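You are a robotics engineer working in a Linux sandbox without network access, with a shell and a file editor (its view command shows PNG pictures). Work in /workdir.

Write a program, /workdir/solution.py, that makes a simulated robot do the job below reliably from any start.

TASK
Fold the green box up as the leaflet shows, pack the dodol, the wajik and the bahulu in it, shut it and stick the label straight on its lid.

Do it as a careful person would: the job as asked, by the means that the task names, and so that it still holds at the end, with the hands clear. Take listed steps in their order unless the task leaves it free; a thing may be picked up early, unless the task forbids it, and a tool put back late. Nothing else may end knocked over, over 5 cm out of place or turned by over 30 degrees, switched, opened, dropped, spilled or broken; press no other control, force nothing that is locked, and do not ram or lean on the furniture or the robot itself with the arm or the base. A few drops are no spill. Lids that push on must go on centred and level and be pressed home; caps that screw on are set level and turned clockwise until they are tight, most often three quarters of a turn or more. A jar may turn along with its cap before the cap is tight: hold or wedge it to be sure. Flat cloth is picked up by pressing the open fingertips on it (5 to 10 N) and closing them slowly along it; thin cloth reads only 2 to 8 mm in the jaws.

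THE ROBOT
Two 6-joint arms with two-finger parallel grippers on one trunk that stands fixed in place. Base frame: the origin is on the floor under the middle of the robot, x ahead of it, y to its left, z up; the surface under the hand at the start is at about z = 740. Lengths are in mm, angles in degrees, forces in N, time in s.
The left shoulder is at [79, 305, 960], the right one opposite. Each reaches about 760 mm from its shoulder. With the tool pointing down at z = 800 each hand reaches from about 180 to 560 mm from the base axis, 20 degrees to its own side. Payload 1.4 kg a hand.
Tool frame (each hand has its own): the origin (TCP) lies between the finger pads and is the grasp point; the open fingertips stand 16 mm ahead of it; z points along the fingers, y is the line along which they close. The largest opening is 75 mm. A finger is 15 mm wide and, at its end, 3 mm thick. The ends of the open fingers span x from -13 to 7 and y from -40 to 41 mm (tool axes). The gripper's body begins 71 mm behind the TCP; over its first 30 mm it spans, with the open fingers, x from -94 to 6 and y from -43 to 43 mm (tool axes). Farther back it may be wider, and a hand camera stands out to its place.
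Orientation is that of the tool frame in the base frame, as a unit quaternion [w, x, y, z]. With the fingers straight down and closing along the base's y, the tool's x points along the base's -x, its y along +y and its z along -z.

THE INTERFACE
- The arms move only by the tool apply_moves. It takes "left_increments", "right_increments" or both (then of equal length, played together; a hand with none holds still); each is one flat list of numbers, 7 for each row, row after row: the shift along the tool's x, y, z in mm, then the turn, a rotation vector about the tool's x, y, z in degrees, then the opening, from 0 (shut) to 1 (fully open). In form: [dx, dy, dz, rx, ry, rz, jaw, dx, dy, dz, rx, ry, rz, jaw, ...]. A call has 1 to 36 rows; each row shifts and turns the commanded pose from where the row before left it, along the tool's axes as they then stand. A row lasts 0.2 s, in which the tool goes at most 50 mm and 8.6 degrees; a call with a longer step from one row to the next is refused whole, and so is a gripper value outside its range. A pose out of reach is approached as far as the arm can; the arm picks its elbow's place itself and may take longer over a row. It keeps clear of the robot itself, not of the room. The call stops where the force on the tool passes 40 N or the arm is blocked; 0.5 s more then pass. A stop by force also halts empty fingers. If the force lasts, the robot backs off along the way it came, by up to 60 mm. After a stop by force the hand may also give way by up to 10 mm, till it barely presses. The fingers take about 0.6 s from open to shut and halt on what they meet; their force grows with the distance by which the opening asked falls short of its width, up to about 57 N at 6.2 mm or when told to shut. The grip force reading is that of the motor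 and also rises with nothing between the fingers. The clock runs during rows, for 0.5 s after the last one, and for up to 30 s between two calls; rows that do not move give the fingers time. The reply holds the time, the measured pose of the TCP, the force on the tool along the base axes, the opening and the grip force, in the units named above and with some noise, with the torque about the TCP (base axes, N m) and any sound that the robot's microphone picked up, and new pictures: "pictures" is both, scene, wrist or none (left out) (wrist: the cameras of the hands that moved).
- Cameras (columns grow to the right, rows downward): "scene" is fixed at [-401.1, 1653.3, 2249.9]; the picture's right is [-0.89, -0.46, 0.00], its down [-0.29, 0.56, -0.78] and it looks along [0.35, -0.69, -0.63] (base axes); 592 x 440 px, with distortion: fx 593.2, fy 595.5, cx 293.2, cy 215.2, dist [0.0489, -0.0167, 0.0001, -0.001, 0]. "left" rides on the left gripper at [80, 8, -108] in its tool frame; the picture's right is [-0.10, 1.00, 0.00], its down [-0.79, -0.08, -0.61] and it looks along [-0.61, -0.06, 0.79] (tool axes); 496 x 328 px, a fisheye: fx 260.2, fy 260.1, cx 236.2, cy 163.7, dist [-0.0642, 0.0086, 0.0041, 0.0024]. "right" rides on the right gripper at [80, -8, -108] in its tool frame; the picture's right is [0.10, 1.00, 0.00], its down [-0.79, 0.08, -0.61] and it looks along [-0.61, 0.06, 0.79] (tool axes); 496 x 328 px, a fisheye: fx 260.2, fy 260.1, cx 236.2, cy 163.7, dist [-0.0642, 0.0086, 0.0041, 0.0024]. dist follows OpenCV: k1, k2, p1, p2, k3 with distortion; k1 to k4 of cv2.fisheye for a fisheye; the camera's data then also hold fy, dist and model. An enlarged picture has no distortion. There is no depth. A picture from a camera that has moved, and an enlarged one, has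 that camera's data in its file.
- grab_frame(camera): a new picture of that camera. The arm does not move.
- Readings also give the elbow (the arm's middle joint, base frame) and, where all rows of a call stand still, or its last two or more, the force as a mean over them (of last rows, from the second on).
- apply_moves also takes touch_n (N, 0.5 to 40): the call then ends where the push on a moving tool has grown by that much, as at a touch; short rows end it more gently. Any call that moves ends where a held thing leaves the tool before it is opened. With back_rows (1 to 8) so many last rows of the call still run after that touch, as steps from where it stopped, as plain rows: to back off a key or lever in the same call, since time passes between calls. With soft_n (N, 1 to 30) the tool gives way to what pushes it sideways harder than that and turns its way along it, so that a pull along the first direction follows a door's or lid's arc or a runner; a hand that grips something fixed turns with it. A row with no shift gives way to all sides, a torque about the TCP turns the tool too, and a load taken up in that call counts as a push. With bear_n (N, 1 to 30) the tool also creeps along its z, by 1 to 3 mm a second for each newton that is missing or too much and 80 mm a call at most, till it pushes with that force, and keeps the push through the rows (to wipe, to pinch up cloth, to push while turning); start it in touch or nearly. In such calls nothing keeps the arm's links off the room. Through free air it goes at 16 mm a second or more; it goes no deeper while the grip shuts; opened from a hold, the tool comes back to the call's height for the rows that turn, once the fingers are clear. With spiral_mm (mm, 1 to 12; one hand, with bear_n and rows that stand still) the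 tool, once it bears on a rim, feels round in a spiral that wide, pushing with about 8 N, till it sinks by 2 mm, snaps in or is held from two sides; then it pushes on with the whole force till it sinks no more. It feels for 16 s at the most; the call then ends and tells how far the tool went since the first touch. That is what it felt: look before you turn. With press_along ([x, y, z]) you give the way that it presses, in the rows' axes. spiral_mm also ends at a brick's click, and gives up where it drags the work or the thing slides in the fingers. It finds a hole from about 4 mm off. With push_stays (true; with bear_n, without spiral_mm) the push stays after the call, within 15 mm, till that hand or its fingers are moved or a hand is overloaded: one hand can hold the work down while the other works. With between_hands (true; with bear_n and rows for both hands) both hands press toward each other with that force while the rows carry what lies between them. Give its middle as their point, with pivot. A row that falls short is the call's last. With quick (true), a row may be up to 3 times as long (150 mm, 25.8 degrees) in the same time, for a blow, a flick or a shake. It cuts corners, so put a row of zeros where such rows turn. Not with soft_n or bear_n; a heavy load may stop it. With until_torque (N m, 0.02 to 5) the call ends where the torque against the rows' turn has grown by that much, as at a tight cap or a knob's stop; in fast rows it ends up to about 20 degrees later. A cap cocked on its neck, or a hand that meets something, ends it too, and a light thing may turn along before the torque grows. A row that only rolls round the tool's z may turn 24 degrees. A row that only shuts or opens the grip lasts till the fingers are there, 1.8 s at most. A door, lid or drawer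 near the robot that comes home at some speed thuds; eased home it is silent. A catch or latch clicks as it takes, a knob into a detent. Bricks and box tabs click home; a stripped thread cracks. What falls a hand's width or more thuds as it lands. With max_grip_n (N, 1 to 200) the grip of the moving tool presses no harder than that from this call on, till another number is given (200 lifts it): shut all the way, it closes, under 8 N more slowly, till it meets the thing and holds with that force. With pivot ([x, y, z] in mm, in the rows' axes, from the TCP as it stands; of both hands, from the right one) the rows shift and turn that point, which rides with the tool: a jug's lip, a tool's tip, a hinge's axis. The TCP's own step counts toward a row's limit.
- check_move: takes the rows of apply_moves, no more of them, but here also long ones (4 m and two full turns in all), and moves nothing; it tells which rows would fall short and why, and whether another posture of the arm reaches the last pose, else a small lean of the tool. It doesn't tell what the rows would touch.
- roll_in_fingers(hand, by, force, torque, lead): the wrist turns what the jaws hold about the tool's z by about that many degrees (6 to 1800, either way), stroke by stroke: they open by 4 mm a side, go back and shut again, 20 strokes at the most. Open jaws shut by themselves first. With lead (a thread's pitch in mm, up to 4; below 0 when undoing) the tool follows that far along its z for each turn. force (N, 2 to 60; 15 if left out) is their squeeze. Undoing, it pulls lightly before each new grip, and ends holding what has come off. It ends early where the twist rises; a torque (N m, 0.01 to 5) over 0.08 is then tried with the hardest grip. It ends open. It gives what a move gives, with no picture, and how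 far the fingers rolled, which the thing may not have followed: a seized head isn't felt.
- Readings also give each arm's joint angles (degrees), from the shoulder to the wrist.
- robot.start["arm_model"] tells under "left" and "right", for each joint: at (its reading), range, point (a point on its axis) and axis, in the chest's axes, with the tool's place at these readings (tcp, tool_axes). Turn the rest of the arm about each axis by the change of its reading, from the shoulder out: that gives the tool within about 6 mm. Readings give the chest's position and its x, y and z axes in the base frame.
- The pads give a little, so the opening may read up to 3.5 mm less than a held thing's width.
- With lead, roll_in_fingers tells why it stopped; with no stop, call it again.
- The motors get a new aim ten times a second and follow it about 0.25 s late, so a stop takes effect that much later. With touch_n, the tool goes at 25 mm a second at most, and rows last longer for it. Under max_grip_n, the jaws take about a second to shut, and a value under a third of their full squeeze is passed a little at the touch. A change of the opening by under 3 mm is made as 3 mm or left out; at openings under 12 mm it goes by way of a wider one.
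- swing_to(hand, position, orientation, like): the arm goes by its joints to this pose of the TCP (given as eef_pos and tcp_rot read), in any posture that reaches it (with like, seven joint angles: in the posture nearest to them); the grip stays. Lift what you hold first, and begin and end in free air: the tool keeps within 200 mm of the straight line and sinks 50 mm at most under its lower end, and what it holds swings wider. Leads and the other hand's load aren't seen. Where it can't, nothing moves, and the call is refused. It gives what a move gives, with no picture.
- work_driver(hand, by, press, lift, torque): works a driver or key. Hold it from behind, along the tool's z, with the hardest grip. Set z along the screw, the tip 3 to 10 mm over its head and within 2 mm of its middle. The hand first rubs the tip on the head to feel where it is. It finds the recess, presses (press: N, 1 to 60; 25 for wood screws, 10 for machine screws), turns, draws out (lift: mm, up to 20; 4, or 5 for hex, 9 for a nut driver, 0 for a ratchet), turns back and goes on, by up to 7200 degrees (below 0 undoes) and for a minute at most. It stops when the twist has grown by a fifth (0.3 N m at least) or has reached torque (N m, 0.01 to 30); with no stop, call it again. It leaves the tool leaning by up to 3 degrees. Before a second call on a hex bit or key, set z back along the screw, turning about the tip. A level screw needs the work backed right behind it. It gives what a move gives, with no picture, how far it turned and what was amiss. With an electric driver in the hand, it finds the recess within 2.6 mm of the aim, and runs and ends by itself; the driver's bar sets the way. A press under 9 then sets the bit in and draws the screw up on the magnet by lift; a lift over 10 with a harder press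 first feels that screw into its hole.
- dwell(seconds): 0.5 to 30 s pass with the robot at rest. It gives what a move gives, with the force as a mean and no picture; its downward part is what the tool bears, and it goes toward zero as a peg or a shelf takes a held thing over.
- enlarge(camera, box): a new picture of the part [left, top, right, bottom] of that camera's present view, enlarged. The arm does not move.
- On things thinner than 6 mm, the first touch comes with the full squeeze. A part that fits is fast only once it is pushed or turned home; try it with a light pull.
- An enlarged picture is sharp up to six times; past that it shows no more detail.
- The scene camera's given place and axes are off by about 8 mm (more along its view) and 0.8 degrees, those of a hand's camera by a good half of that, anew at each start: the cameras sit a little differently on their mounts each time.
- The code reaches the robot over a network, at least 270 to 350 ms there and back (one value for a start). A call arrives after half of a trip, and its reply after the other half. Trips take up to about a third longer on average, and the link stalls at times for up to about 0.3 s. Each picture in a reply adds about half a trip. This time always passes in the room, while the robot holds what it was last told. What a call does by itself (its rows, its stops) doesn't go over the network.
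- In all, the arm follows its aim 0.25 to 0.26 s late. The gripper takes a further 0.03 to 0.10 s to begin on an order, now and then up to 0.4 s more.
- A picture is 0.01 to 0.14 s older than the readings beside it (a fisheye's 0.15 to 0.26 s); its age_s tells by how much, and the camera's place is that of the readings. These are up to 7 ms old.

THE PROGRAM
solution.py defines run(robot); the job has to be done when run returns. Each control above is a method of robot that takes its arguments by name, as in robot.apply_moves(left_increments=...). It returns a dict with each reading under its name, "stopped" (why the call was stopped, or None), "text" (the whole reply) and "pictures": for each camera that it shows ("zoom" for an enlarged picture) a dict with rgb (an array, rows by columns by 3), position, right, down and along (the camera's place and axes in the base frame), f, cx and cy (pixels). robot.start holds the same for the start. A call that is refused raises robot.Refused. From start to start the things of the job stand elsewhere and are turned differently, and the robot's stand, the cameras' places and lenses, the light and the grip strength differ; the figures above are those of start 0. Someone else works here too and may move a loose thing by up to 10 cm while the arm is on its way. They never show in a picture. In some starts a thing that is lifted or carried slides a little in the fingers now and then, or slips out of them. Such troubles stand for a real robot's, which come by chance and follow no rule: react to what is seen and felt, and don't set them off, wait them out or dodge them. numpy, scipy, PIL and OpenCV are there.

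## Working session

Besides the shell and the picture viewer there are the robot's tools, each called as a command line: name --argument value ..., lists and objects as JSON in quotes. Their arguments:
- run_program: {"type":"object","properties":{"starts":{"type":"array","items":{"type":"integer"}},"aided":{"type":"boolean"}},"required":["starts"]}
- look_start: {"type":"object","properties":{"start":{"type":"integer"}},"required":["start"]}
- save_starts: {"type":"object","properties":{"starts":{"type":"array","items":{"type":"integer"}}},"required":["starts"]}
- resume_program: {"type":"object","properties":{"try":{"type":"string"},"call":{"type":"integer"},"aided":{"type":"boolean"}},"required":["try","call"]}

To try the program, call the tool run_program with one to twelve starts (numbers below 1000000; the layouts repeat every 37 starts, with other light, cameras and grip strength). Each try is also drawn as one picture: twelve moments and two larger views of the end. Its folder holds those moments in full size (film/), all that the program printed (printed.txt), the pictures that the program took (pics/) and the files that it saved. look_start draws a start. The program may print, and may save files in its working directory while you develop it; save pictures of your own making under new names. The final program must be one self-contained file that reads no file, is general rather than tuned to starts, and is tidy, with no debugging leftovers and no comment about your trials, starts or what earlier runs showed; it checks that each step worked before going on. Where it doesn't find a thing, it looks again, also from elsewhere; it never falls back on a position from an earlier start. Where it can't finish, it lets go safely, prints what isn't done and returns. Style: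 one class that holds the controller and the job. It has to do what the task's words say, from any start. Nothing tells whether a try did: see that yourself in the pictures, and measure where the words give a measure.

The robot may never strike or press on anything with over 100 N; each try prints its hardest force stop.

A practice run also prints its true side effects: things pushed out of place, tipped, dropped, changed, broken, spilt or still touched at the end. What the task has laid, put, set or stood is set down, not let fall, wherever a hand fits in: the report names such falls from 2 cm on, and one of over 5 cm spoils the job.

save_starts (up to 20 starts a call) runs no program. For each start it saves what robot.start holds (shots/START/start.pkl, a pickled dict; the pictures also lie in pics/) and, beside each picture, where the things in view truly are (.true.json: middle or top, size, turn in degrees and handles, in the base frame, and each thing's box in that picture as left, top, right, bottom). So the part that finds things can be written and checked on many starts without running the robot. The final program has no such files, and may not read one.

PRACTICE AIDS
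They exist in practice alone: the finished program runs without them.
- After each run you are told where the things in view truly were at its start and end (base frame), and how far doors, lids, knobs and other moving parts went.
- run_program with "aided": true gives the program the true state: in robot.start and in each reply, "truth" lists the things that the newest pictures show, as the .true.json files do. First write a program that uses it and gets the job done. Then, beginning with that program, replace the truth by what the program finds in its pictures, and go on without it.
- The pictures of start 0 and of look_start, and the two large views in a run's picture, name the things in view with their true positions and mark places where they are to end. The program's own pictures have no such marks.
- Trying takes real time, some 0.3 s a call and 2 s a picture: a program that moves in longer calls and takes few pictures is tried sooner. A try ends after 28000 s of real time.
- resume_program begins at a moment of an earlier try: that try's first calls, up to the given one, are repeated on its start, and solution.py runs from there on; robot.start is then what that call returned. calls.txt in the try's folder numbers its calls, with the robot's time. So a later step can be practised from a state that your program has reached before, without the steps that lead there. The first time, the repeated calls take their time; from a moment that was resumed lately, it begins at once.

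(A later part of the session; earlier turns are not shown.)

```bash
cd /workdir && cat sim/sim.py sim/go.py sim/film.py ck.sh mk.sh sm.sh vw.py blk.py
```

```text
"""My own rough stand-in for the robot, for catching logic errors. Units inside MuJoCo: m."""
import glob, json, pickle, os, sys, time
import mujoco as mj
exec(''.join(open(f).read() for f in sorted(glob.glob('/workdir/src/[0-2]*.py'))))
from scipy.spatial import ConvexHull
def S(v): return ' '.join('%.6g' % x for x in np.ravel(v))
def PQ(M): q = Rotation.from_matrix(M[:3, :3]).as_quat(); return f'pos="{S(M[:3, 3] / 1e3)}" quat="{S(q[[3, 0, 1, 2]])}"'
def cube(lo, hi): return np.array([(x, y, z) for x in (lo[0], hi[0]) for y in (lo[1], hi[1]) for z in (lo[2], hi[2])], float)
def prism(o, z0, z1): return np.array([(*p, z) for p in o for z in (z0, z1)], float)
TN = lambda n: 'green box ' + {'front': 'front wall', 'back': 'back wall', 'tuck': 'tuck flap'}.get(n, n.replace('inner', 'inner wall').replace('outer', 'outer wall').replace('top', 'wall top').replace('wing', 'lid wing'))
exec(open('/workdir/sim/par.py').read())
class Refused(Exception): pass
class Robot:
    Refused = Refused
    def __init__(s, start):
        n = start % 37; s.rng = R = np.random.default_rng(start)
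        s.st0 = st = pickle.load(open(f'/workdir/shots/{n}/start.pkl', 'rb')); s.P = P = Packer(SimpleNamespace(start=st))
        T = {t['name']: t for f in glob.glob(f'/workdir/shots/{n}/pics/*.true.json') for t in json.load(open(f))['things']}
        s.meshes, s.polys, s.warned = [], [], {}
        def geom(body, name, V, rgb, mu=.5, mass=None, ct=(1, 1), extra=''):
            V = np.array(V, float); H = ConvexHull(V); k = len(s.meshes); s.meshes.append(f'<mesh name="m{k}" vertex="{S(V[H.vertices] / 1e3)}"/>')
            if rgb is not None:
                for eq in np.unique(H.equations.round(4), axis=0):
                    F = V[abs(V @ eq[:3] + eq[3]) < .06]; c = F.mean(0); u = unit(F[0] - c); F = F[np.argsort(np.arctan2((F - c) @ np.cross(eq[:3], u), (F - c) @ u))]
                    s.polys.append((body, F, eq[:3], np.array(rgb, float)))
            lo, hi = V.min(0), V.max(0); isbox = abs(H.volume - np.prod(hi - lo)) < 1e-3 * H.volume
            shape = f'type="box" pos="{S((lo + hi) / 2e3)}" size="{S((hi - lo) / 2e3)}"' if isbox else f'type="mesh" mesh="m{k}"'
            return f'<geom name="{name}#{k}" {shape} friction="{mu} .005 .0001" mass="{mass if mass is not None else H.volume * 1e-9 * CARD_DENSITY}" contype="{ct[0]}" conaffinity="{ct[1]}" {extra}/>'
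        X_ = '<geom name="table#" type="plane" pos="0 0 .74" size="2 2 .1" friction=".55 .005 .0001" contype="1" conaffinity="7"/>'
        s.polys.append(('world', cube((120, -900, 740), (1000, 900, 740))[[0, 2, 6, 4]], Z, np.array((165, 165, 170.))))
        X_ += geom('world', 'plate', cube(PLATE[0], PLATE[1]), (45, 45, 50), ct=(1, 7))
        lab = T.get('label', dict(centre=[400, -380, 815], yaw=-90)); s.label0 = L = planar(*lab['centre'][:2], lab['yaw'], 815)
        s.feeder = F = L @ shift(FEEDER_OFF)
        for V, rgb in FEEDER: X_ += geom('world', 'feeder', carry(F, V), rgb, ct=(1, 7))
        s.leaflet = LF = planar(*LEAFLETS.get(n, (720, 0, 0)))
        for V, rgb in LEAFLET: X_ += geom('world', 'leaflet', carry(LF, V), rgb, ct=(1, 7))
        s.err, act, eq = {}, '', ''
        for h in HANDS:
            a = P.arms[h]; s.err[h] = e = R.normal(0, 1, 24) * np.r_[[2.2] * 6, .5, .5, .5, 10, 10, 3, .3, .3, .3, 3, 2.5, 5, [0] * 6] + ARM_MEAN
            X_ += f'<body {PQ(P.base(a, e))}>'
            for i in range(6):
                X_ += f'<body name="{h}{i}" gravcomp="1"><inertial pos="{S(a.points[min(i + 1, 5)] / 1e3)}" mass="{(.3, .6, .6, .3, .2, .5)[i]}" diaginertia=".002 .002 .002"/><joint name="{h}{i}" pos="{S(a.points[i] / 1e3)}" axis="{S(a.axes[i])}" damping="{(6, 6, 5, .7, .7, .6)[i]}" armature="{(.03, .03, .03, .005, .005, .005)[i]}" frictionloss="{DEAD_BAND[i] / SOFTNESS[i] * R.uniform(.8, 1.25)}" solimpfriction=".99 .999 .001"/>'
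                act += f'<position name="{h}{i}" joint="{h}{i}" kp="{np.degrees(1 / (SOFTNESS[i] * R.uniform(.96, 1.04) + GIVE[i]))}"/>'
            X_ += f'<body name="{h}" {PQ(a.tool)} gravcomp="1">'; D = (38, 38, 42); c = (2, 1 + 4)
            X_ += geom(h, h + ' palm', cube((-94, -43, -108), (6, 43, -86)), D, mass=.1, ct=c) + geom(h, h + ' motor', prism([(-44 + 28.5 * cos(k), 28.5 * sin(k)) for k in range(0, 360, 45)], -211, -108), D, mass=.1, ct=c)
            X_ += geom(h, h + ' camera', cube((74, 8 * SIDE[h] - 11, -147), (97, 8 * SIDE[h] + 11, -125)), None, mass=.02, ct=c) + geom(h, h + ' stalk', cube((-20, -4, -146), (80, 4, -138)), None, mass=.02, ct=c)
            for sg in (1, -1):
                b = f'{h}f{sg}'; m = np.array((1, sg, 1))
                X_ += f'<body name="{b}" gravcomp="1"><joint name="{b}" type="slide" axis="0 {sg} 0" range="-.001 .0375" damping="60" armature=".5"/>'
                lv = lambda z, x, t: [(u, v, z) for u in (x, 6.3) for v in (.3, t)]
                X_ += geom(b, h + ' finger', np.array(lv(0, -7, 2.7) + lv(-28, -28, 7)) * m, D, MU_FINGER, .02, c, 'priority="1" solimp=".99 .999 .0005"') + geom(b, h + ' finger', np.array(lv(-28, -28, 7) + lv(-74, -62, 24.5)) * m, D, MU_FINGER, .02, c, 'priority="1" solimp=".99 .999 .0005"')
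                X_ += geom(b, h + ' pad', np.array([(u, v, z) for z, x in ((-.5, -6.5), (-PAD, -6.5 - .7 * PAD)) for u in (x, 6) for v in (0, 1)]) * m, None, MU_PAD, .005, c, 'priority="2" condim="4" solimp=".99 .999 .0005"') + '</body>'
            X_ += '</body>' * 8; eq += f'<joint joint1="{h}f1" joint2="{h}f-1" solref=".004 1" solimp=".99 .999 .001"/>'
            act += f'<position name="{h}jaw" joint="{h}f1" kp="36000" forcerange="-80 80"/>'
        G = (38, 98, 62)
        def panel(name):
            p = P.panels[name]; o = p.outline; x = f'<body name="{name}">' if p.parent else f'<body name="floor" {PQ(planar(*T["green box"]["centre"][:2], T["green box"]["yaw"]))}><freejoint/>'
            if p.parent:
                x += f'<joint name="{name}" pos="{S(p.hinge / 1e3)}" axis="{S(p.axis)}" range="{LIMITS[0]} {LIMITS[1]}" damping=".002" armature="2e-5" stiffness=".1" solreflimit=".004 1"/>'
            if name == 'front': parts = [cube((-97, -117.3, 0), (-11, -54.1, 3)), cube((11, -117.3, 0), (97, -54.1, 3)), cube((-11, -107, 0), (11, -54.1, 3))]
            elif name == 'floor': parts = [cube((-98.3, -54.1, 0), (98.3, 54.1, 3))]
            elif 'inner' in name: parts = [prism(np.clip(o, -INNER_END, INNER_END), 0, 3)]
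            else: parts = [prism(o, 0, 3)]
            x += ''.join(geom(name, name, V, G, MU_CARD, ct=(4, 7)) for V in parts)
            if name == 'floor':
                for sx in (1, -1):
                    for sy in (1, -1): s.polys.append((name, np.c_[np.array(SLOT[:4]) * (sx, sy), [3.05] * 4], Z, np.array((110, 112, 115.))))
            if 'inner' in name:
                for sy in (1, -1): s.polys += [(name, np.array([(x_ * p.way[0], y * sy, z) for x_, y in ((INNER_END, 18.5), (232, 18.5), (232, 38.5), (INNER_END, 38.5))]), Z * np.sign(z - 1), np.array(G, float)) for z in (0, 3)]
            return x + ''.join(panel(k) for k, v in P.panels.items() if v.parent == name) + '</body>'
        X_ += panel('floor')
        for i, (k, rgb, m) in enumerate((('dodol', (70, 42, 28), .08), ('wajik', (205, 165, 60), .07), ('bahulu', (150, 35, 45), .02))):
            t = T.get(k, dict(centre=[300 + 110 * i, 480], yaw=40 * i))
            X_ += f'<body name="{k}" {PQ(planar(*t["centre"][:2], t["yaw"], 749.1))}><freejoint/>' + geom(k, k, cube((-23, -42.5, -9), (23, 42.5, 9)), rgb, .6, m, (4, 7)) + '</body>'
            s.polys.append((k, cube((-17, -19, 9.1), (17, 19, 9.1))[[0, 2, 6, 4]], Z, np.array((215, 212, 200.))))
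        X_ += f'<body name="label" {PQ(L)}><freejoint/><inertial pos="0 0 0" mass=".002" diaginertia="1e-5 1e-5 1e-5"/>' + geom('label', 'label', cube((-30, -40, 0.1), (30, 40, .7)), (225, 220, 205), .8, .002, (4, 3)) + '</body>'
        eq += '<weld name="feed" body1="label" solref=".02 1"/><weld name="stick" body1="lid" body2="label" active="false"/>'
        for h in HANDS: eq += f'<connect name="{h} tab" body1="{h} inner" body2="floor" anchor="0 0 0" active="false" solref=".005 1"/>'
        s.m = m = mj.MjModel.from_xml_string(f'<mujoco><compiler angle="degree" autolimits="true"/><option timestep=".002" integrator="implicitfast" cone="elliptic" impratio="{IMPRATIO}" noslip_iterations="4"><flag multiccd="enable"/></option><default><geom solref=".005 1" solimp=".95 .99 .001"/></default><asset>{"".join(s.meshes)}</asset><worldbody>{X_}</worldbody><equality>{eq}</equality><actuator>{act}</actuator></mujoco>')
        s.d = d = mj.MjData(m); s.ja = {h: np.array([m.joint(f'{h}{i}').qposadr[0] for i in range(6)]) for h in HANDS}
        s.cn = list(P.panels)[1:]; s.cj = np.array([m.joint(k).id for k in s.cn]); s.ca = m.jnt_qposadr[s.cj]
        s.clen = np.array([P.panels[k].length for k in s.cn]) * R.uniform(.8, 1.25); s.rest = np.zeros(len(s.cn)); s.peak = np.zeros(len(s.cn))
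        s.cmd, s.aim, s.jaw, s.grip, s.jawnow, s.hist, s.sounds, s.frames = {}, {}, dict.fromkeys(HANDS, 1.), dict.fromkeys(HANDS, 57.), dict.fromkeys(HANDS, 1.), [], [], []
        for h in HANDS:
            s.cmd[h] = P.read_pose(h) @ shift(0, 0, -TIP); s.aim[h] = q = P.joints(h); d.qpos[s.ja[h]] = np.radians(q - P.arms[h].at + s.offset(h, q))
            for sg in (1, -1): d.joint(f'{h}f{sg}').qpos = .0375
        s.rays = {}; s.gname = [m.geom(i).name.split('#')[0] for i in range(m.ngeom)]; s.pinch = {}; s.cpu = time.process_time(); s.calls = 0; s.hooks = []
        s.idle(.5); s.start = dict(s.reply(HANDS), arm_model=st['arm_model']); s.start['pictures']['scene'] = st['pictures']['scene']
    def __getstate__(s): return {k: v for k, v in s.__dict__.items() if k not in ('P', 'rays', 'frames')}
    def __setstate__(s, v): s.__dict__.update(v); s.P = Packer(SimpleNamespace(start=s.st0)); s.rays = {}; s.frames = []; s.cpu = time.process_time()
    def offset(s, h, q): return s.err[h][:6] + s.err[h][18:] * s.P.torques(s.P.arms[h], q)
    def q(s, h): q = np.degrees(s.d.qpos[s.ja[h]]) + s.P.arms[h].at; i = s.m.actuator(h + '0').id; return q - s.offset(h, q - s.err[h][:6]) + GIVE * s.d.actuator_force[i:i + 6]
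    def B(s, name): b = s.d.body(name); return pose(b.xmat.reshape(3, 3), b.xpos * 1e3)
    def warn(s, k, v=0):
        if v >= s.warned.get(k, -1) * 1.5 + .5 or k not in s.warned: s.warned[k] = v; print(f'   SIM t={s.d.time:.1f} call {s.calls}: {k} {v:.1f}', file=s.log if hasattr(s, 'log') else sys.stdout)
    def force(s, h):
        F = np.zeros(3); f = np.zeros(6)
        for i, c in enumerate(s.d.contact):
            a, b = (s.gname[g] for g in c.geom); pa, pb = (x.split()[0] == h and x.split()[-1] in ('finger', 'pad', 'palm', 'motor', 'camera', 'stalk') for x in (a, b))
            if pa == pb: continue
            mj.mj_contactForce(s.m, s.d, i, f); F += c.frame.reshape(3, 3).T @ f[:3] * (1 if pb else -1); own, oth = (b, a) if pb else (a, b)
            if f[0] > .2 and (own.split()[-1] not in ('finger', 'pad') or oth in ('plate', 'feeder', 'leaflet')): s.warn(f'{own} touches {oth}', f[0])
        return F
    def felt(s, h):
        i = s.m.actuator(h + '0').id; M, pts, ax = s.P.chain(s.P.arms[h], s.q(h)); J = np.c_[np.cross(ax, M[:3, 3] - pts) / 1e3, ax]
        return -np.linalg.solve(J, s.d.actuator_force[i:i + 6] - s.m.dof_damping[s.ja[h]] * s.d.qvel[s.ja[h]])[:3]
    def tick(s):
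        m, d = s.m, s.d; s.hist = (s.hist + [dict(s.aim)])[-9:]
        for h in HANDS:
            q = s.hist[0][h]; i = m.actuator(h + '0').id; d.ctrl[i:i + 6] = np.radians(q - s.P.arms[h].at + s.offset(h, q))
            s.jawnow[h] += np.clip(s.jaw[h] - s.jawnow[h], -1, 1).clip(*np.array((-1, 1)) * .02 / (.6 if s.grip[h] > 50 else 1)); w = d.joint(h + 'f1').qpos[0]
            d.ctrl[i + 6] = max(s.jawnow[h] * .0375 - (.0032 if s.jawnow[h] < .005 else 0), w - 2 * s.grip[h] / 36000 - .0001); s.jawnow[h] = max(s.jawnow[h], w / .0375 - .1) if w > .0035 else s.jawnow[h]
        crease(s, np.degrees(d.qpos[s.ca]), .02); extras(s)
        mj.mj_step(m, d, 10)
    def idle(s, t):
        for _ in range(int(t / .02 + .5)): s.tick()
    def lag(s): t = time.process_time() - s.cpu; s.calls += 1; s.idle(.16 + min(t, 2)); [f(s) for f in s.hooks]
    def apply_moves(s, left_increments=None, right_increments=None, max_grip_n=None, pictures=None, touch_n=None, quick=False):
        rows = {h: np.reshape(r, (-1, 7)) for h, r in zip(HANDS, (left_increments, right_increments)) if r is not None}; s.lag(); stopped = None; more = {}
        for h, r in rows.items():
            if len(r) > 36 or norm(r[:, :3]).max() > 50 * (1 + 2 * quick) or norm(r[:, 3:6]).max() > 8.6 * (1 + 2 * quick) or r[:, 6].min() < 0 or r[:, 6].max() > 1: raise Refused('bad rows')
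            if max_grip_n: s.grip[h] = min(max_grip_n, 57)
        F0 = {h: s.felt(h) for h in rows}
        for i in range(len(r)):
            a0, a1 = dict(s.aim), {}
            for h, r in rows.items():
                s.cmd[h] = s.cmd[h] @ motion(r[i, [3, 4, 5, 0, 1, 2]]); a1[h], spare = s.P.solve(s.P.arms[h], s.cmd[h] @ shift(0, 0, TIP)); s.jaw[h] = r[i, 6]
                if spare < -3: s.warn(h + ' out of reach', -spare)
            for h in rows:
                c = s.P.balls(h, a1[h], s.jaw[h] * 75); o = OTHER[h]; c2 = s.P.balls(o, a1.get(o, s.aim[o]), s.jaw[o] * 75); rad = r2 = s.P.radii
                g = (box_distance(c, *PLATE) - rad).min(), (norm(c[:, None] - c2) - rad[:, None] - r2).min()
                if g[0] < 16: s.warn(h + ' near plate', 16 - g[0])
                if g[1] < 22: s.warn('arms near', 22 - g[1])
            n = 10 if not touch_n else max(10, int(max(norm(r[i, :3]) for r in rows.values()) * 2))
            for k in range(n):
                for h in rows: s.aim[h] = a0[h] + (a1[h] - a0[h]) * (k + 1) / n
                s.tick()
            T = {h: s.force(h) for h in rows}; F = {h: s.felt(h) for h in rows}
            for h in rows:
                if norm(F[h]) > 33: s.warn(f'{h} row {i} felt {F[h].round()} true {T[h].round()}') if norm(F[h] - T[h]) > 12 or norm(F[h]) > 40 else 0
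            if any(norm(F[h]) > 40 or (touch_n and norm(F[h] - F0[h]) > touch_n) for h in rows):
                stopped = 'force'
                for h in rows: s.aim[h] = s.q(h); s.cmd[h] = s.P.chain(s.P.arms[h], s.aim[h])[0] @ shift(0, 0, -TIP)
                break
        s.idle(.66); return s.reply(list(rows) if pictures in ('wrist', 'both') else (), stopped)
    def dwell(s, seconds): s.lag(); s.idle(seconds); return s.reply(())
    def grab_frame(s, camera): s.lag(); r = s.reply([camera]); s.idle(.3); s.cpu = time.process_time(); return r
    def reply(s, cams, stopped=None):
        r = {'stopped': stopped, 't': round(s.d.time, 1), 'chest position': [0, 0, 960.], 'pictures': {}, 'text': ''}
        for h in HANDS:
            M = s.P.chain(s.P.arms[h], s.q(h))[0]; q = Rotation.from_matrix(M[:3, :3]).as_quat(); w = s.d.joint(h + 'f1').qpos[0] * 2e3
            r.update({h + '_eef_pos': carry(M, (0, 0, -TIP)).round(1).tolist(), h + '_tcp_rot': q[[3, 0, 1, 2]].round(3).tolist(), h + '_wrist_force': (s.felt(h) + s.rng.normal(0, .3, 3)).round(1).tolist(), h + '_grip_width': round(max(w, 0), 1), h + '_gripper_force': abs(s.d.actuator(h + 'jaw').force[0]) / 2})
            if h in cams:
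                c = dict(s.st0['pictures'][h]); E = M @ s.P.arms[h].mount; c.update(position=E[:3, 3], right=E[:3, 0], down=E[:3, 1], along=E[:3, 2])
                c['rgb'] = s.render(s.B(h) @ s.P.arms[h].mount @ motion(s.err[h][12:18]), c, h); r['pictures'][h] = c
        if s.sounds: r['sound'] = ', '.join(s.sounds); s.sounds = []
        r['truth'] = [dict(name=TN(k), now=v) for k, v in zip(s.cn, np.degrees(s.d.qpos[s.ca]))]
        for k in ('floor', 'dodol', 'wajik', 'bahulu', 'label'):
            M = s.B(k); r['truth'].append(dict(name='green box' if k == 'floor' else k, centre=(M[:3, 3] + Z * 1.5 * (k == 'floor')).tolist(), yaw=heading(M), tilt=round(np.degrees(np.arccos(min(1, M[2, 2]))))))
        if getattr(s, 'film', False): s.frames.append((s.calls, s.d.qpos.copy()))
        s.cpu = time.process_time(); return r
    def render(s, E, cam, key, size=(496, 328), over=2):
        w, h = size[0] * over, size[1] * over
        if key not in s.rays:
            uv = (np.stack(np.meshgrid(np.arange(w), np.arange(h)), -1) + .5) / over - .5; p = (uv - (cam['cx'], cam['cy'])) / (cam['f'], cam.get('fy', cam['f'])); r = norm(p) + 1e-9
            if cam.get('model') == 'fisheye':
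                t = np.linspace(0, 1.6, 400); k = cam['dist']; t = np.interp(r, t * (1 + t**2 * (k[0] + t**2 * (k[1] + t**2 * (k[2] + t**2 * k[3])))), t)
            else: t = np.arctan(r)
            s.rays[key] = np.dstack([p * (np.sin(t) / r)[..., None], np.cos(t)]).astype(np.float32)
        rays = s.rays[key]; img = np.full((h, w, 3), 90, np.uint8); zb = np.full((h, w), 1e9, np.float32); Ei = inv(E); Ms = {}
        for body, F, n, rgb in s.polys:
            if body not in Ms: Ms[body] = s.B(body)
            M = Ei @ Ms[body]; V = F @ M[:3, :3].T + M[:3, 3]; nc = M[:3, :3] @ n; dd = nc @ V[0]
            if dd >= 0 or V[:, 2].max() < 5: continue
            V2 = np.roll(V, -1, 0); x0, y0, x1, y1 = 0, 0, w, h
            if V[:, 2].min() > 5:
                px = (project(cam, V + (V2 - V) * np.linspace(0, 1, 7)[:, None, None]).reshape(-1, 2) + .5) * over
                (x0, y0), (x1, y1) = np.clip(px.min(0) - 4, 0, (w, h)).astype(int), np.clip(px.max(0) + 5, 0, (w, h)).astype(int)
                if x1 <= x0 or y1 <= y0: continue
            N = np.cross(V, V2); N *= np.sign(N @ V.mean(0))[:, None]; D = rays[y0:y1, x0:x1] @ np.c_[nc, N.T].astype(np.float32)
            t = np.float32(dd) / np.minimum(D[..., 0], -1e-6); ok = t < zb[y0:y1, x0:x1]
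            for k in range(1, D.shape[2]): ok &= D[..., k] >= 0
            nw = Ms[body][:3, :3] @ n; zb[y0:y1, x0:x1][ok] = t[ok]; img[y0:y1, x0:x1][ok] = np.clip(rgb * (.62 + .3 * max(0, nw @ unit((.3, .2, .9))) + .12 * abs(nw @ unit((-.6, .7, .2)))), 0, 255)
        img = cv2.resize(img, size, interpolation=cv2.INTER_AREA).astype(np.float32)
        return np.clip(cv2.GaussianBlur(img, (0, 0), .6) + s.rng.normal(0, 2, img.shape), 0, 255).astype(np.uint8)
    def snap(s, frm=(-120, 420, 330), size=(420, 320), f=480):
        c = s.B('floor')[:3, 3] + (0, 0, 60); al = unit(-np.array(frm, float)); rt = unit(np.cross(al, Z))
        return s.render(pose(np.c_[rt, np.cross(al, rt), al], c + frm), dict(f=f, cx=size[0] / 2, cy=size[1] / 2), ('s', size, f), size, 1)
"""go.py start [checkpoint [state place [steps]]]: runs solution.py on my stand-in, in sim/out/run_startN (TAG=x: run_startN_x)"""
import sys, os, time
os.environ['OPENBLAS_NUM_THREADS'] = '1'; sys.path.insert(0, '/workdir/sim'); import sim, pickle, traceback
from sim import *
n = int(sys.argv[1]); src = open('/workdir/solution.py').read(); base = f'/workdir/sim/out/run_start{n}'
d = base + ('_' + os.environ['TAG'] if 'TAG' in os.environ else ''); os.makedirs(d, exist_ok=True); os.chdir(d); open('prog.py', 'w').write(src); sys.path.insert(0, d)
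t = time.time(); import prog
pre = dict(inner=33, top=20); pre2 = dict(pre, wing=88, tuck=86); pre3 = dict(pre2, front=84); pre4 = dict(pre3, back=84, lid=-60); pre5 = dict(pre4, front=84); pre6 = dict(pre5, front_ear=80, back_ear=80)
pre7 = dict(pre6, outer=90, top=90, inner=90, front=88, back=88, front_ear=90, back_ear=90)
if len(sys.argv) > 2:
    k = int(sys.argv[2]); f = f'ck{k}.pkl'; state, r, calls = pickle.load(open(f if k and os.path.exists(f) else base + '/' + f, 'rb')); p = prog.Dev(r); p.__dict__.update({a: b for a, b in state.items() if a not in ('robot', 'panels', 'edges', 'hand', 'fingers', 'radii', 'rim')}); p.robot.n = calls
    if len(sys.argv) > 3:
        for name, v in eval(sys.argv[3]).items():
            name = name.replace('_', ' ')
            for m in [name] if name in p.angles else ['left ' + name, 'right ' + name]: p.angles[m] = v; i = r.cn.index(m); r.d.qpos[r.ca[i]] = np.radians(v); r.rest[i] = v; p.unsure[m] = 3.
        for h in HANDS: p.park(h)
        P = planar(*eval(sys.argv[4]), 740.05); a = r.m.jnt_qposadr[r.m.body('floor').jntadr[0]]; r.d.qpos[a:a + 3] = P[:3, 3] / 1e3; r.d.qpos[a + 3:a + 7] = Rotation.from_matrix(P[:3, :3]).as_quat()[[3, 0, 1, 2]]
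        r.d.qvel[:] = 0; mj.mj_forward(r.m, r.d); r.idle(1); p.box_places.append(np.array(eval(sys.argv[4]), float)); p.touched = True; p.adjust(); p.wait(.5); p.inspect('left', {})
        if len(sys.argv) > 5: prog.STEPS = int(sys.argv[5])
else: r = sim.Robot(n)
r.film = True; r.log = prog.OUT
try: prog.experiment(p, k or .1) if len(sys.argv) > 2 else prog.run(r)
except Exception: prog.say(traceback.format_exc())
finally: pickle.dump(r.frames, open('frames.pkl', 'wb')); print(n, 'robot', round(r.d.time), 's; real', round(time.time() - t), 's; calls', r.calls)
"""film.py start calls [fx,fy,fz] [f]"""
import sys, pickle; sys.path.insert(0, '/workdir/sim'); from sim import *
n = int(sys.argv[1].split("_")[0]); r = Robot(n); F = dict(pickle.load(open(f"/workdir/sim/out/run_start{sys.argv[1]}/frames.pkl", "rb"))); ims = []
frm = eval(sys.argv[3]) if len(sys.argv) > 3 else (330, 330, 300)
for c in eval(sys.argv[2]):
    r.d.qpos[:] = F[c]; mj.mj_forward(r.m, r.d); im = r.snap(frm, f=float(sys.argv[4]) if len(sys.argv) > 4 else 480).copy(); cv2.putText(im, str(c), (4, 16), 0, .55, (255, 255, 0), 1); ims.append(im)
while len(ims) % 3: ims.append(ims[0] * 0)
cv2.imwrite('/workdir/v/f.png', np.vstack([np.hstack(ims[i:i + 3]) for i in range(0, len(ims), 3)])[..., ::-1])
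#!/bin/bash
# fresh ck0 for some starts
cd /workdir; cp solution.py /tmp/keep.py; echo "STEPS = 1
def experiment(p, first=0): start_up(p); checkpoint(p, 0)" >> solution.py
for n in "$@"; do python3 sim/go.py $n & [ $(jobs -r | wc -l) -ge 2 ] && wait -n; done; wait; cp /tmp/keep.py solution.py
#!/bin/bash
# mk.sh [experiment]: builds solution.py
cd /workdir
if [ -z "$1" ]; then cat src/*.py > solution.py; else cat src/[0-8]*.py ex/dev.py ex/$1.py > solution.py; fi
python3 -m pyflakes solution.py 2>/dev/null; python3 -c "import ast;ast.parse(open('solution.py').read())"
#!/bin/bash
# sm.sh file: one line per step
python3 - "$@" <<'PY'
import sys,re
for f in sys.argv[1:]:
    print('#',f); cur=''
    for l in open(f):
        l=l.rstrip()
        if l.startswith('==='):
            print(cur[:260]); m=re.match(r'=== (.*) by (\w)\w+ t=(\d+)\S* cost (\S+) along (\[.*?\]) box (\[.*?\])(.*)',l); cur=f"{m[3]} {m[1]} {m[2]} {re.sub(r'[.]\d','',' '.join((m[6]+m[7]).split()))}"; n=None
        elif re.match(r'\[\d+\] (near|pinch|first|over)',l) and n is None: n=re.match(r'\[(\d+)',l)[1]; cur+=f' c{n}'
        elif 'look' in l and '~' in l and 'NEW' in l: cur+=' | '+' '.join(re.findall(r'\w+=\S+\)',l))
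        elif 'NONE' in l: cur+=' NONE'
        elif any(k in l for k in ('SNAG','SIM ','STOPPED','SOUND','Error','DONE')): cur+=' !'+' '.join(l.split()).replace('SIM ','')[:70]
    print(cur[:400])
PY
"""helpers for offline work on logged views"""
import pickle,glob,re,sys,time
exec(''.join(open(f).read() for f in sorted(glob.glob('/workdir/src/[0-8]*.py'))))
np.set_printoptions(precision=1,suppress=True,linewidth=200)
TN=lambda n:'green box '+{'front':'front wall','back':'back wall','tuck':'tuck flap'}.get(n,n.replace('inner','inner wall').replace('outer','outer wall').replace('top','wall top').replace('wing','lid wing'))
def load(run):
    L=pickle.load(open(run+'/log.pkl','rb')); p=Packer(SimpleNamespace(start=L['start'])); return p,L['views']
def setup(p,v,final=None):
    for h in HANDS: p.arms[h].learnt=(final or v['learnt'])[h]
    p.reply=v['reply']; view=p.prepare(v['h'],v['camera']); view.q=v['q']; view.arms=v['arms']
    p.angles=dict(v['angles']); p.unsure=dict(v['unsure']); p.box_places=list(v['box']); return view
def true_angles(p,v): return {n:v['truth'].get(TN(n),{}).get('now',0.) for n in list(p.panels)[1:]}
def draw(p,view,eye,angles,k=2):
    im=cv2.resize(view.camera['rgb'],None,fx=k,fy=k,interpolation=cv2.INTER_CUBIC)
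    if eye is not None:
        e=p.find_edges(view,eye,angles,2); px=project(view.camera,carry(inv(eye),e.points))
        for u,s,o in zip(px,e.strength,e.off): cv2.circle(im,tuple(((u+.5)*k).astype(int)),1,(255,255,0) if s>.14 and abs(o)<1.3 else (255,0,0),-1)
    return im
def save(name,ims,cols):
    ims=ims+[0*ims[0]]*(-len(ims)%cols); cv2.imwrite(f'/workdir/v/{name}.png',np.vstack([np.hstack(ims[i:i+cols]) for i in range(0,len(ims),cols)])[...,::-1])
import sys,re
# blk.py run 'title regex' 'keep regex' [max]
t=open(sys.argv[1]+'/out.txt').read(); n=0
for b in re.split(r'(?m)^(?==== )',t)[1:]:
    if not re.search(sys.argv[2],b.split('\n')[0]): continue
    n+=1
    if len(sys.argv)>4 and n>int(sys.argv[4]): break
    for l in b.split('\n'):
        if l.startswith(('steps','SNAG')) or not l.strip(): continue
        if 'look' in l and not ('NEW' in l or 'NONE' in l): continue
        if 'look' in l: l=re.sub(r' (lt|rt|li|ri)=\S+','',l); l=re.sub(r'hits.*place','',l)
        else: l=re.sub(r' (?!t=)([a-z]+)=[-0-9.]+',lambda m:m[0] if re.fullmatch(sys.argv[3],m[1]) else '',l)
        l=re.sub(r'(?<=\d)\.\d?(?=[ \]])','',l) if '|' in l or 'look' in l or '===' in l else l
        print(' '.join(l.replace('the commanded pose is now the measured one','').replace('[ ','[').split())[:200])
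```

```bash
cd /workdir && cat sim/par.py; grep -h STOPPED runs/024_*/out.txt | sed 's/[0-9]\+/N/g' | sort | uniq -c; grep -h STOPPED runs/024_start9/out.txt | head -5; ls runs/024_start9 shots/9/pics; python3 -c "
import json
for t in json.load(open('shots/9/pics/000_scene.true.json'))['things']:
    if 'green box ' not in t['name'] or 'lid' in t['name'] or 'inner' in t['name']: print(t)
" | cut -c1-330
```

```text
CARD_DENSITY, MU_CARD, MU_FINGER, MU_PAD, PAD, IMPRATIO, LIMITS, INNER_END = 190, .5, .55, 1.0, 30, 10, (-150, 170), 227.5
FEEDER_OFF = (0, 42.5, -75)
FEEDER = [(cube((-59, -59, 0), (59, 61, 74.9)), (50, 52, 58))]
LEAFLETS = {}
LEAFLET = [(carry(swing(np.zeros(3), Y, 25.), cube((0, -150, 0), (4, 150, 220))), (200, 200, 195))]
def crease(s, a, dt):
    p = s.peak = np.clip(s.peak, a - 15, a + 15); s.peak += (a - p) * dt / 17 * (abs(a - .6 * p) > .4 * abs(p) + 6)
    s.m.qpos_spring[s.ca] = np.radians(.6 * s.peak) if not RATCHET else np.radians(ratchet(s, a, dt)); s.m.jnt_stiffness[s.cj] = 2.3e-3 * s.clen
RATCHET = True
def ratchet(s, a, dt):
    r = s.rest
    r = np.where(a > 15, np.maximum(r, .6 * (a - 15)), np.where(a < -15, np.minimum(r, .6 * (a + 15)), r))
    r = r + np.where(a > 0, np.maximum(.6 * a - r, 0), np.minimum(.6 * a - r, 0)) * dt / 17 * (abs(a - r) > 4)
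    s.rest = r; return r
def extras(s):
    m, d = s.m, s.d
    for h in HANDS:
        e = m.equality(h + ' tab').id
        if not d.eq_active[e]:
            p = np.array([-SIDE[h] * 227.5, 0, 1.5]); w = carry(inv(s.B('floor')) @ s.B(h + ' inner'), p)
            if abs(w[0]) > 89 and w[2] < 9 and abs(w[0]) < 100:
                m.eq_data[e, :3] = p / 1e3; m.eq_data[e, 3:6] = w / 1e3; d.eq_active[e] = 1; s.sounds.append('click')
      1    STOPPED right hand out of reach, approached as far as the arm can row N (row N: the arm would meet the other arm; short by N.N mm and N.N degrees)
      1    STOPPED stopped in row N (left hand): the arm was blocked (hand on something outside); the commanded pose is now the measured one
      1    STOPPED stopped in row N (left hand): the arm was blocked; the commanded pose is now the measured one
     18    STOPPED stopped in row N (left hand): the held thing left the tool; the commanded pose is now the measured one
      2    STOPPED stopped in row N (right hand): the arm was blocked (hand on something outside); the commanded pose is now the measured one
      1    STOPPED stopped in row N (right hand): the arm was blocked; the commanded pose is now the measured one
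      3    STOPPED stopped in row N (right hand): the force on the tool passed its limit at N N (the readings are from after the stop); the commanded pose is now the measured one
     30    STOPPED stopped in row N (right hand): the held thing left the tool; the commanded pose is now the measured one
   STOPPED stopped in row 13 (left hand): the held thing left the tool; the commanded pose is now the measured one
   STOPPED stopped in row 8 (left hand): the held thing left the tool; the commanded pose is now the measured one
   STOPPED stopped in row 18 (right hand): the held thing left the tool; the commanded pose is now the measured one
   STOPPED stopped in row 10 (left hand): the held thing left the tool; the commanded pose is now the measured one
   STOPPED stopped in row 10 (left hand): the arm was blocked; the commanded pose is now the measured one
runs/024_start9:
calls.txt
ck0_call38.pkl
ck10_call120.pkl
ck11_call131.pkl
ck12_call140.pkl
ck13_call150.pkl
ck14_call161.pkl
ck15_call171.pkl
ck16_call178.pkl
ck17_call189.pkl
ck18_call197.pkl
ck19_call207.pkl
ck1_call47.pkl
ck20_call217.pkl
ck21_call227.pkl
ck22_call234.pkl
ck23_call245.pkl
ck24_call254.pkl
ck25_call262.pkl
ck26_call270.pkl
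ck27_call280.pkl
ck28_call288.pkl
ck29_call297.pkl
ck2_call56.pkl
ck30_call306.pkl
ck31_call319.pkl
ck3_call65.pkl
ck4_call74.pkl
ck5_call82.pkl
ck6_call89.pkl
ck7_call96.pkl
ck8_call102.pkl
ck9_call111.pkl
film
film.png
log.pkl
out.txt
pics
printed.txt
solution.py

shots/9/pics:
000_left.json
000_left.png
000_left.true.json
000_right.json
000_right.png
000_right.true.json
000_scene.json
000_scene.png
000_scene.true.json
{'name': 'green box', 'centre': [311.0, 24.0, 741.0], 'size': [196.0, 108.0, 3.0], 'yaw': -86.0, 'tilt': 0, 'foot_top_z': [740.0, 743.0], 'box': [219, 196, 297, 269]}
{'name': 'dodol', 'centre': [483.0, 202.0, 749.0], 'size': [46.0, 85.0, 18.0], 'yaw': -97.0, 'tilt': 0, 'foot_top_z': [740.0, 758.0], 'box': [290, 154, 329, 175]}
{'name': 'wajik', 'centre': [446.0, 346.0, 749.0], 'size': [46.0, 85.0, 18.0], 'yaw': 127.0, 'tilt': 0, 'foot_top_z': [740.0, 758.0], 'box': [265, 130, 296, 149]}
{'name': 'bahulu', 'centre': [280.0, 440.0, 749.0], 'size': [46.0, 85.0, 18.0], 'yaw': -47.0, 'tilt': 0, 'foot_top_z': [740.0, 758.0], 'box': [192, 114, 225, 140]}
{'name': 'label', 'centre': [361.0, -349.0, 815.0], 'size': [60.0, 80.0, 0.0], 'yaw': -69.0, 'tilt': 0, 'foot_top_z': [815.0, 816.0], 'box': [311, 329, 380, 389]}
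{'name': 'green box left inner wall', 'centre': [299.0, 223.0, 741.0], 'handles': [[297.0, 246.0, 741.0]], 'moves': 'turns', 'axis': [1.0, 0.06, 0.0], 'pivot': [301.0, 192.0, 741.0], 'now': 0.0, 'shut_open': [90.0, 0.0], 'box': [209, 167, 237, 187]}
{'name': 'green box right inner wall', 'centre': [323.0, -174.0, 741.0], 'handles': [[325.0, -198.0, 741.0]], 'moves': 'turns', 'axis': [-1.0, -0.06, 0.0], 'pivot': [321.0, -143.0, 741.0], 'now': 0.0, 'shut_open': [90.0, 0.0], 'box': [255, 282, 319, 323]}
```

View /workdir/start0/pics/000_scene.png

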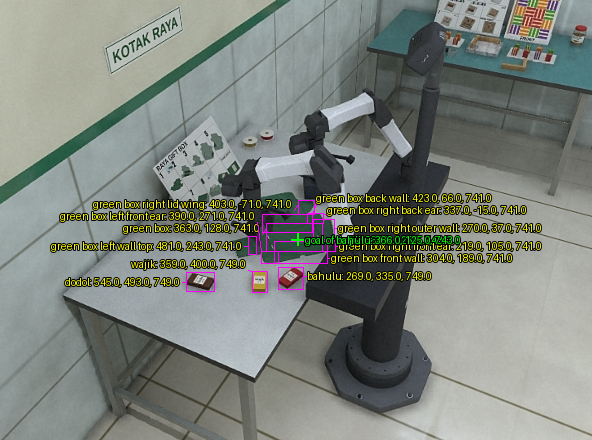

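```bash
cd /workdir && cat > m1.py <<'E'
from vw import *
ims=[];ims2=[]
for n in (9,22,21,8,19):
    p,V=load(f'runs/024_start{n}'); V=[v for v in V if v['n']<=38]; fin=V[-1]['learnt']
    st=[];
    for v in V:
        view=setup(p,v,fin); rgb,seen,grid=p.top_view(view,4.); st.append(np.where(seen[...,None],rgb,np.nan))
    m=np.nan_to_num(np.nanmedian(st,0)); ims.append(m[::-1,::-1].astype(np.uint8).copy())
    c=p.robot.start['pictures']['scene']; px=project(c,carry(inv(camera_pose(c)),grid)).astype(np.float32)
    ims2.append(cv2.remap(c['rgb'],px[...,0],px[...,1],cv2.INTER_LINEAR)[::-1,::-1].copy())
    print(n,len(V),c['position'])
save('a',[x for a in zip(ims,ims2) for x in a],4)
E
python3 m1.py 2>&1 | grep -v Warn | tail
```

```text
  m=np.nan_to_num(np.nanmedian(st,0)); ims.append(m[::-1,::-1].astype(np.uint8).copy())
9 20 [ 173.6 -709.4 1443.4]
22 20 [ 201.4 1372.1 1835.5]
21 20 [ 159. -820. 1842.]
8 20 [ -58.   681.1 1364.5]
19 19 [-596.5 -766.5 1954.4]
```

View /workdir/v/a.png

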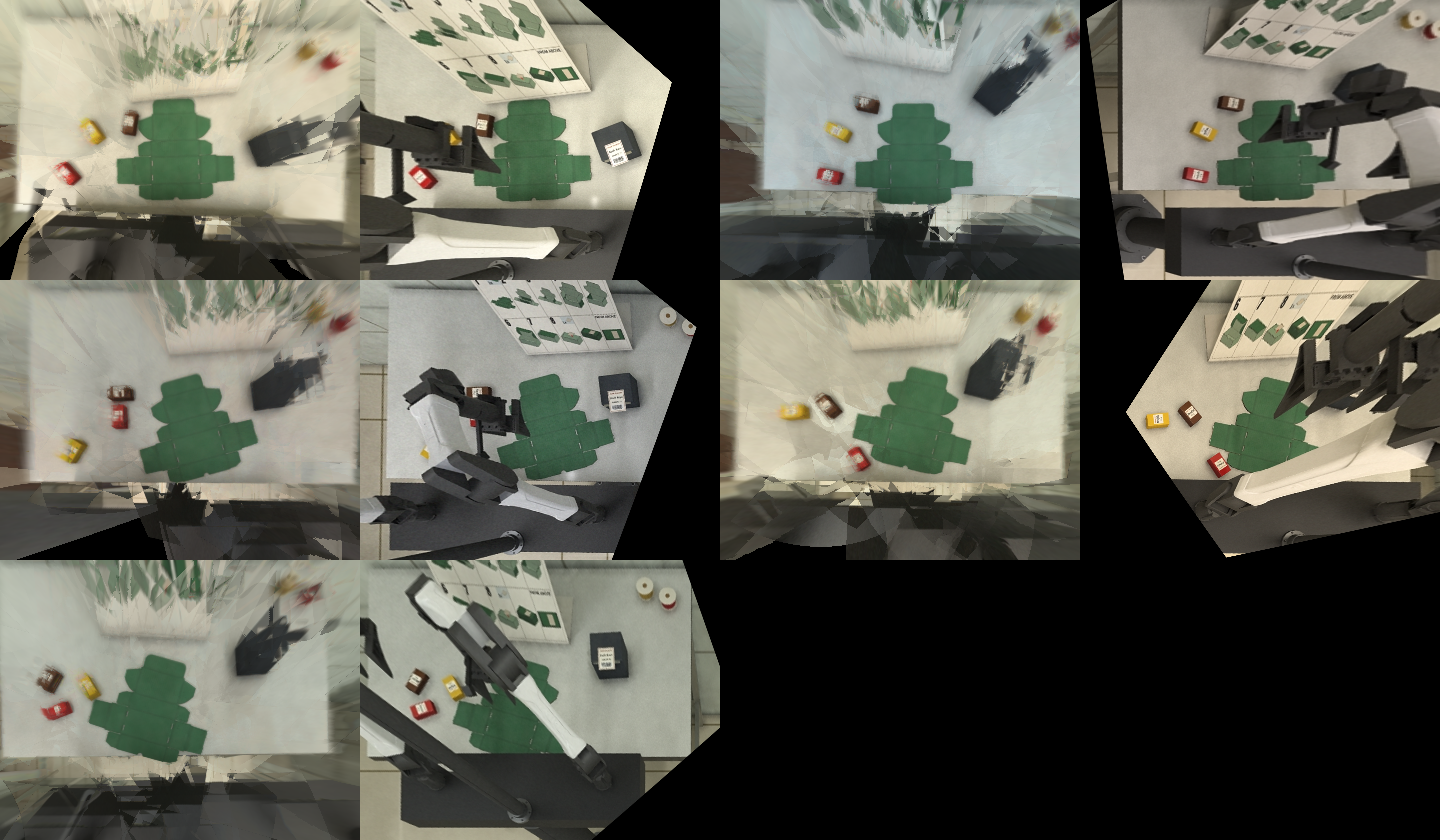

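```bash
cd /workdir && cat > m2.py <<'E'
import json,glob,numpy as np
for n in range(27):
    T={t['name']:t for f in glob.glob(f'shots/{n}/pics/*.true.json') for t in json.load(open(f))['things']}
    o=f"{n:2d} "
    for k in ('dodol','wajik','bahulu'):
        if k in T:
            x,y=T[k]['centre'][:2]; r=np.hypot(x-60,y-300); a=np.degrees(np.arctan2(y-300,x-60)); o+=f"{k[0]}({x:.0f},{y:.0f}) r{r:.0f} a{abs((T[k]['yaw']+90-a+90)%180-90):.0f} ".ljust(24)
        else: o+='-'.ljust(24)
    if 'label' in T:
        x,y=T['label']['centre'][:2]; r=np.hypot(x-60,y+300); o+=f"L({x:.0f},{y:.0f}) r{r:.0f} yaw{T['label']['yaw']:.0f}"
    print(o, [k for k in T if 'green' not in k and k not in ('dodol','wajik','bahulu','label')])
E
python3 m2.py; python3 - <<'E'
import pickle
st=pickle.load(open('/workdir/shots/9/start.pkl','rb'))
m=st['arm_model']['left']
for k in m: print(k,m[k])
E
```

```text
 0 d(545,493) r522 a15     w(359,400) r315 a83     b(269,335) r212 a65     L(366,-204) r321 yaw-61 []
 1 d(528,363) r472 a12     w(393,349) r337 a8      b(381,437) r349 a45     L(340,-264) r282 yaw-61 []
 2 d(448,173) r408 a24     w(352,300) r292 a40     b(301,168) r275 a68     L(506,-430) r465 yaw-124 []
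 3 d(594,240) r537 a39     w(632,362) r575 a8      b(391,324) r332 a60     L(432,-320) r373 yaw-127 ['label feeder']
 4 d(441,276) r382 a36     w(244,259) r189 a63     b(591,73) r577 a10      L(532,-352) r475 yaw-72 []
 5 d(574,288) r514 a12     w(310,352) r255 a90     b(222,249) r170 a49     L(351,-298) r291 yaw-94 []
 6 d(228,349) r175 a33     w(493,248) r436 a44     b(380,325) r321 a53     L(304,-338) r247 yaw-89 []
 7 d(251,119) r263 a23     w(406,273) r347 a71     b(267,279) r208 a15     L(509,-365) r454 yaw-96 []
 8 d(472,275) r413 a43     w(443,404) r397 a81     b(268,157) r252 a69     L(525,-305) r465 yaw-103 []
 9 d(483,202) r434 a6      w(446,346) r389 a30     b(280,440) r261 a11     L(361,-349) r305 yaw-69 []
10 d(526,366) r471 a47     w(304,327) r245 a86     b(213,289) r153 a68     L(324,-292) r264 yaw-114 []
11 d(607,324) r548 a48     w(220,339) r165 a76     b(440,397) r392 a8      L(254,-271) r196 yaw-84 []
12 d(639,388) r586 a88     w(425,375) r373 a83     b(635,276) r576 a77     L(564,-211) r512 yaw-70 []
13 d(578,381) r524 a8      w(562,247) r505 a77     b(400,222) r349 a20     L(435,-444) r402 yaw-57 []
14 d(352,327) r293 a59     w(370,463) r350 a61     b(229,311) r169 a50     L(302,-341) r245 yaw-126 ['label feeder']
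15 d(667,267) r608 a19     w(398,494) r390 a4      b(487,371) r433 a37     L(536,-284) r476 yaw-66 []
16 d(671,373) r615 a66     w(449,377) r397 a66     b(334,316) r274 a31     L(558,-236) r502 yaw-126 []
17 d(525,402) r476 a60     w(394,534) r408 a10     b(310,282) r251 a6      L(388,-309) r328 yaw-50 []
18 d(582,296) r522 a38     w(715,310) r655 a62     b(460,468) r434 a51     L(489,-323) r430 yaw-64 ['label feeder']
19 d(522,490) r500 a52     w(497,344) r439 a23     b(410,464) r387 a85     L(550,-291) r490 yaw-87 []
20 d(460,486) r441 a54     w(400,334) r342 a22     b(369,443) r340 a57     L(430,-319) r370 yaw-115 ['label feeder']
21 d(523,227) r469 a78     w(301,406) r263 a56     b(433,231) r379 a13     L(482,-347) r425 yaw-82 []
22 d(567,133) r534 a83     w(459,240) r403 a73     b(288,271) r230 a85     L(579,-324) r520 yaw-128 []
23 d(667,267) r608 a29     w(527,359) r471 a67     b(396,377) r345 a5      L(500,-179) r456 yaw-126 []
24 d(234,240) r184 a55     w(267,352) r213 a60     b(419,328) r360 a49     L(439,-282) r379 yaw-104 []
25 d(591,127) r558 a4      w(548,281) r488 a83     b(399,272) r340 a49     L(441,-482) r422 yaw-86 []
26 d(734,312) r674 a81     w(539,430) r496 a77     b(416,382) r365 a34     L(627,-279) r567 yaw-67 []
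at [7.3, 1.17, 0.0, 102.17, 77.9, 89.53, 7.31]
range [[-148.0, 173.0], [-88.0, 118.0], [0.0, 0.0], [2.0, 175.0], [-88.0, 88.0], [2.0, 178.0], [-118.0, 118.0]]
point [[60.0, 300.0, -40.9], [79.8, 297.4, 0.0], [79.8, 297.4, 0.0], [85.2, 296.7, 263.9], [335.4, 264.7, 265.8], [373.0, 259.9, 191.0], [333.0, 264.7, 156.5]]
axis [[0.0, 0.0, -1.0], [0.1271, 0.9919, 0.0], [0.0, 0.0, 0.0], [0.1271, 0.9919, 0.0], [0.1271, 0.9919, 0.0], [0.9917, -0.127, -0.0216], [0.0225, 0.0055, 0.9997]]
slides [False, False, False, False, False, False, False]
tcp [286.1, 264.0, 26.6]
tool_axes [[-0.9997, -0.0002, 0.0225], [-0.0003, 1.0, -0.0055], [-0.0225, -0.0055, -0.9997]]
```

```bash
cd /workdir && cat > m3.py <<'E'
from vw import *
C=[]
for run in glob.glob('runs/024_start*')+glob.glob('runs/022_start*'):
    try: p,V=load(run)
    except Exception as e: continue
    for v in V:
        T=v['truth']
        if 'label' not in T: continue
        c=v['camera']; L=np.array(T['label']['centre'])-(0,0,20); l=carry(inv(camera_pose(c)),L); u=project(c,l)
        if l[2]>0 and 60<u[0]<436 and 60<u[1]<220: C.append((norm(l),run,v['n'],u,c['rgb']))
C.sort(key=lambda c:c[0]); ims=[]
for d,run,n,u,rgb in C[:8]:
    print(round(d),run,n); x,y=int(np.clip(u[0]-90,0,316)),int(np.clip(u[1]-80,0,168)); ims.append(cv2.resize(rgb[y:y+160,x:x+180],None,fx=2,fy=2,interpolation=cv2.INTER_CUBIC))
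save('a',ims,4)
E
python3 m3.py
```

```text
222 runs/024_start8 222
224 runs/024_start21 49
247 runs/024_start8 227
270 runs/024_start8 282
296 runs/024_start8 287
313 runs/024_start22 237
334 runs/024_start22 158
337 runs/024_start22 247
```

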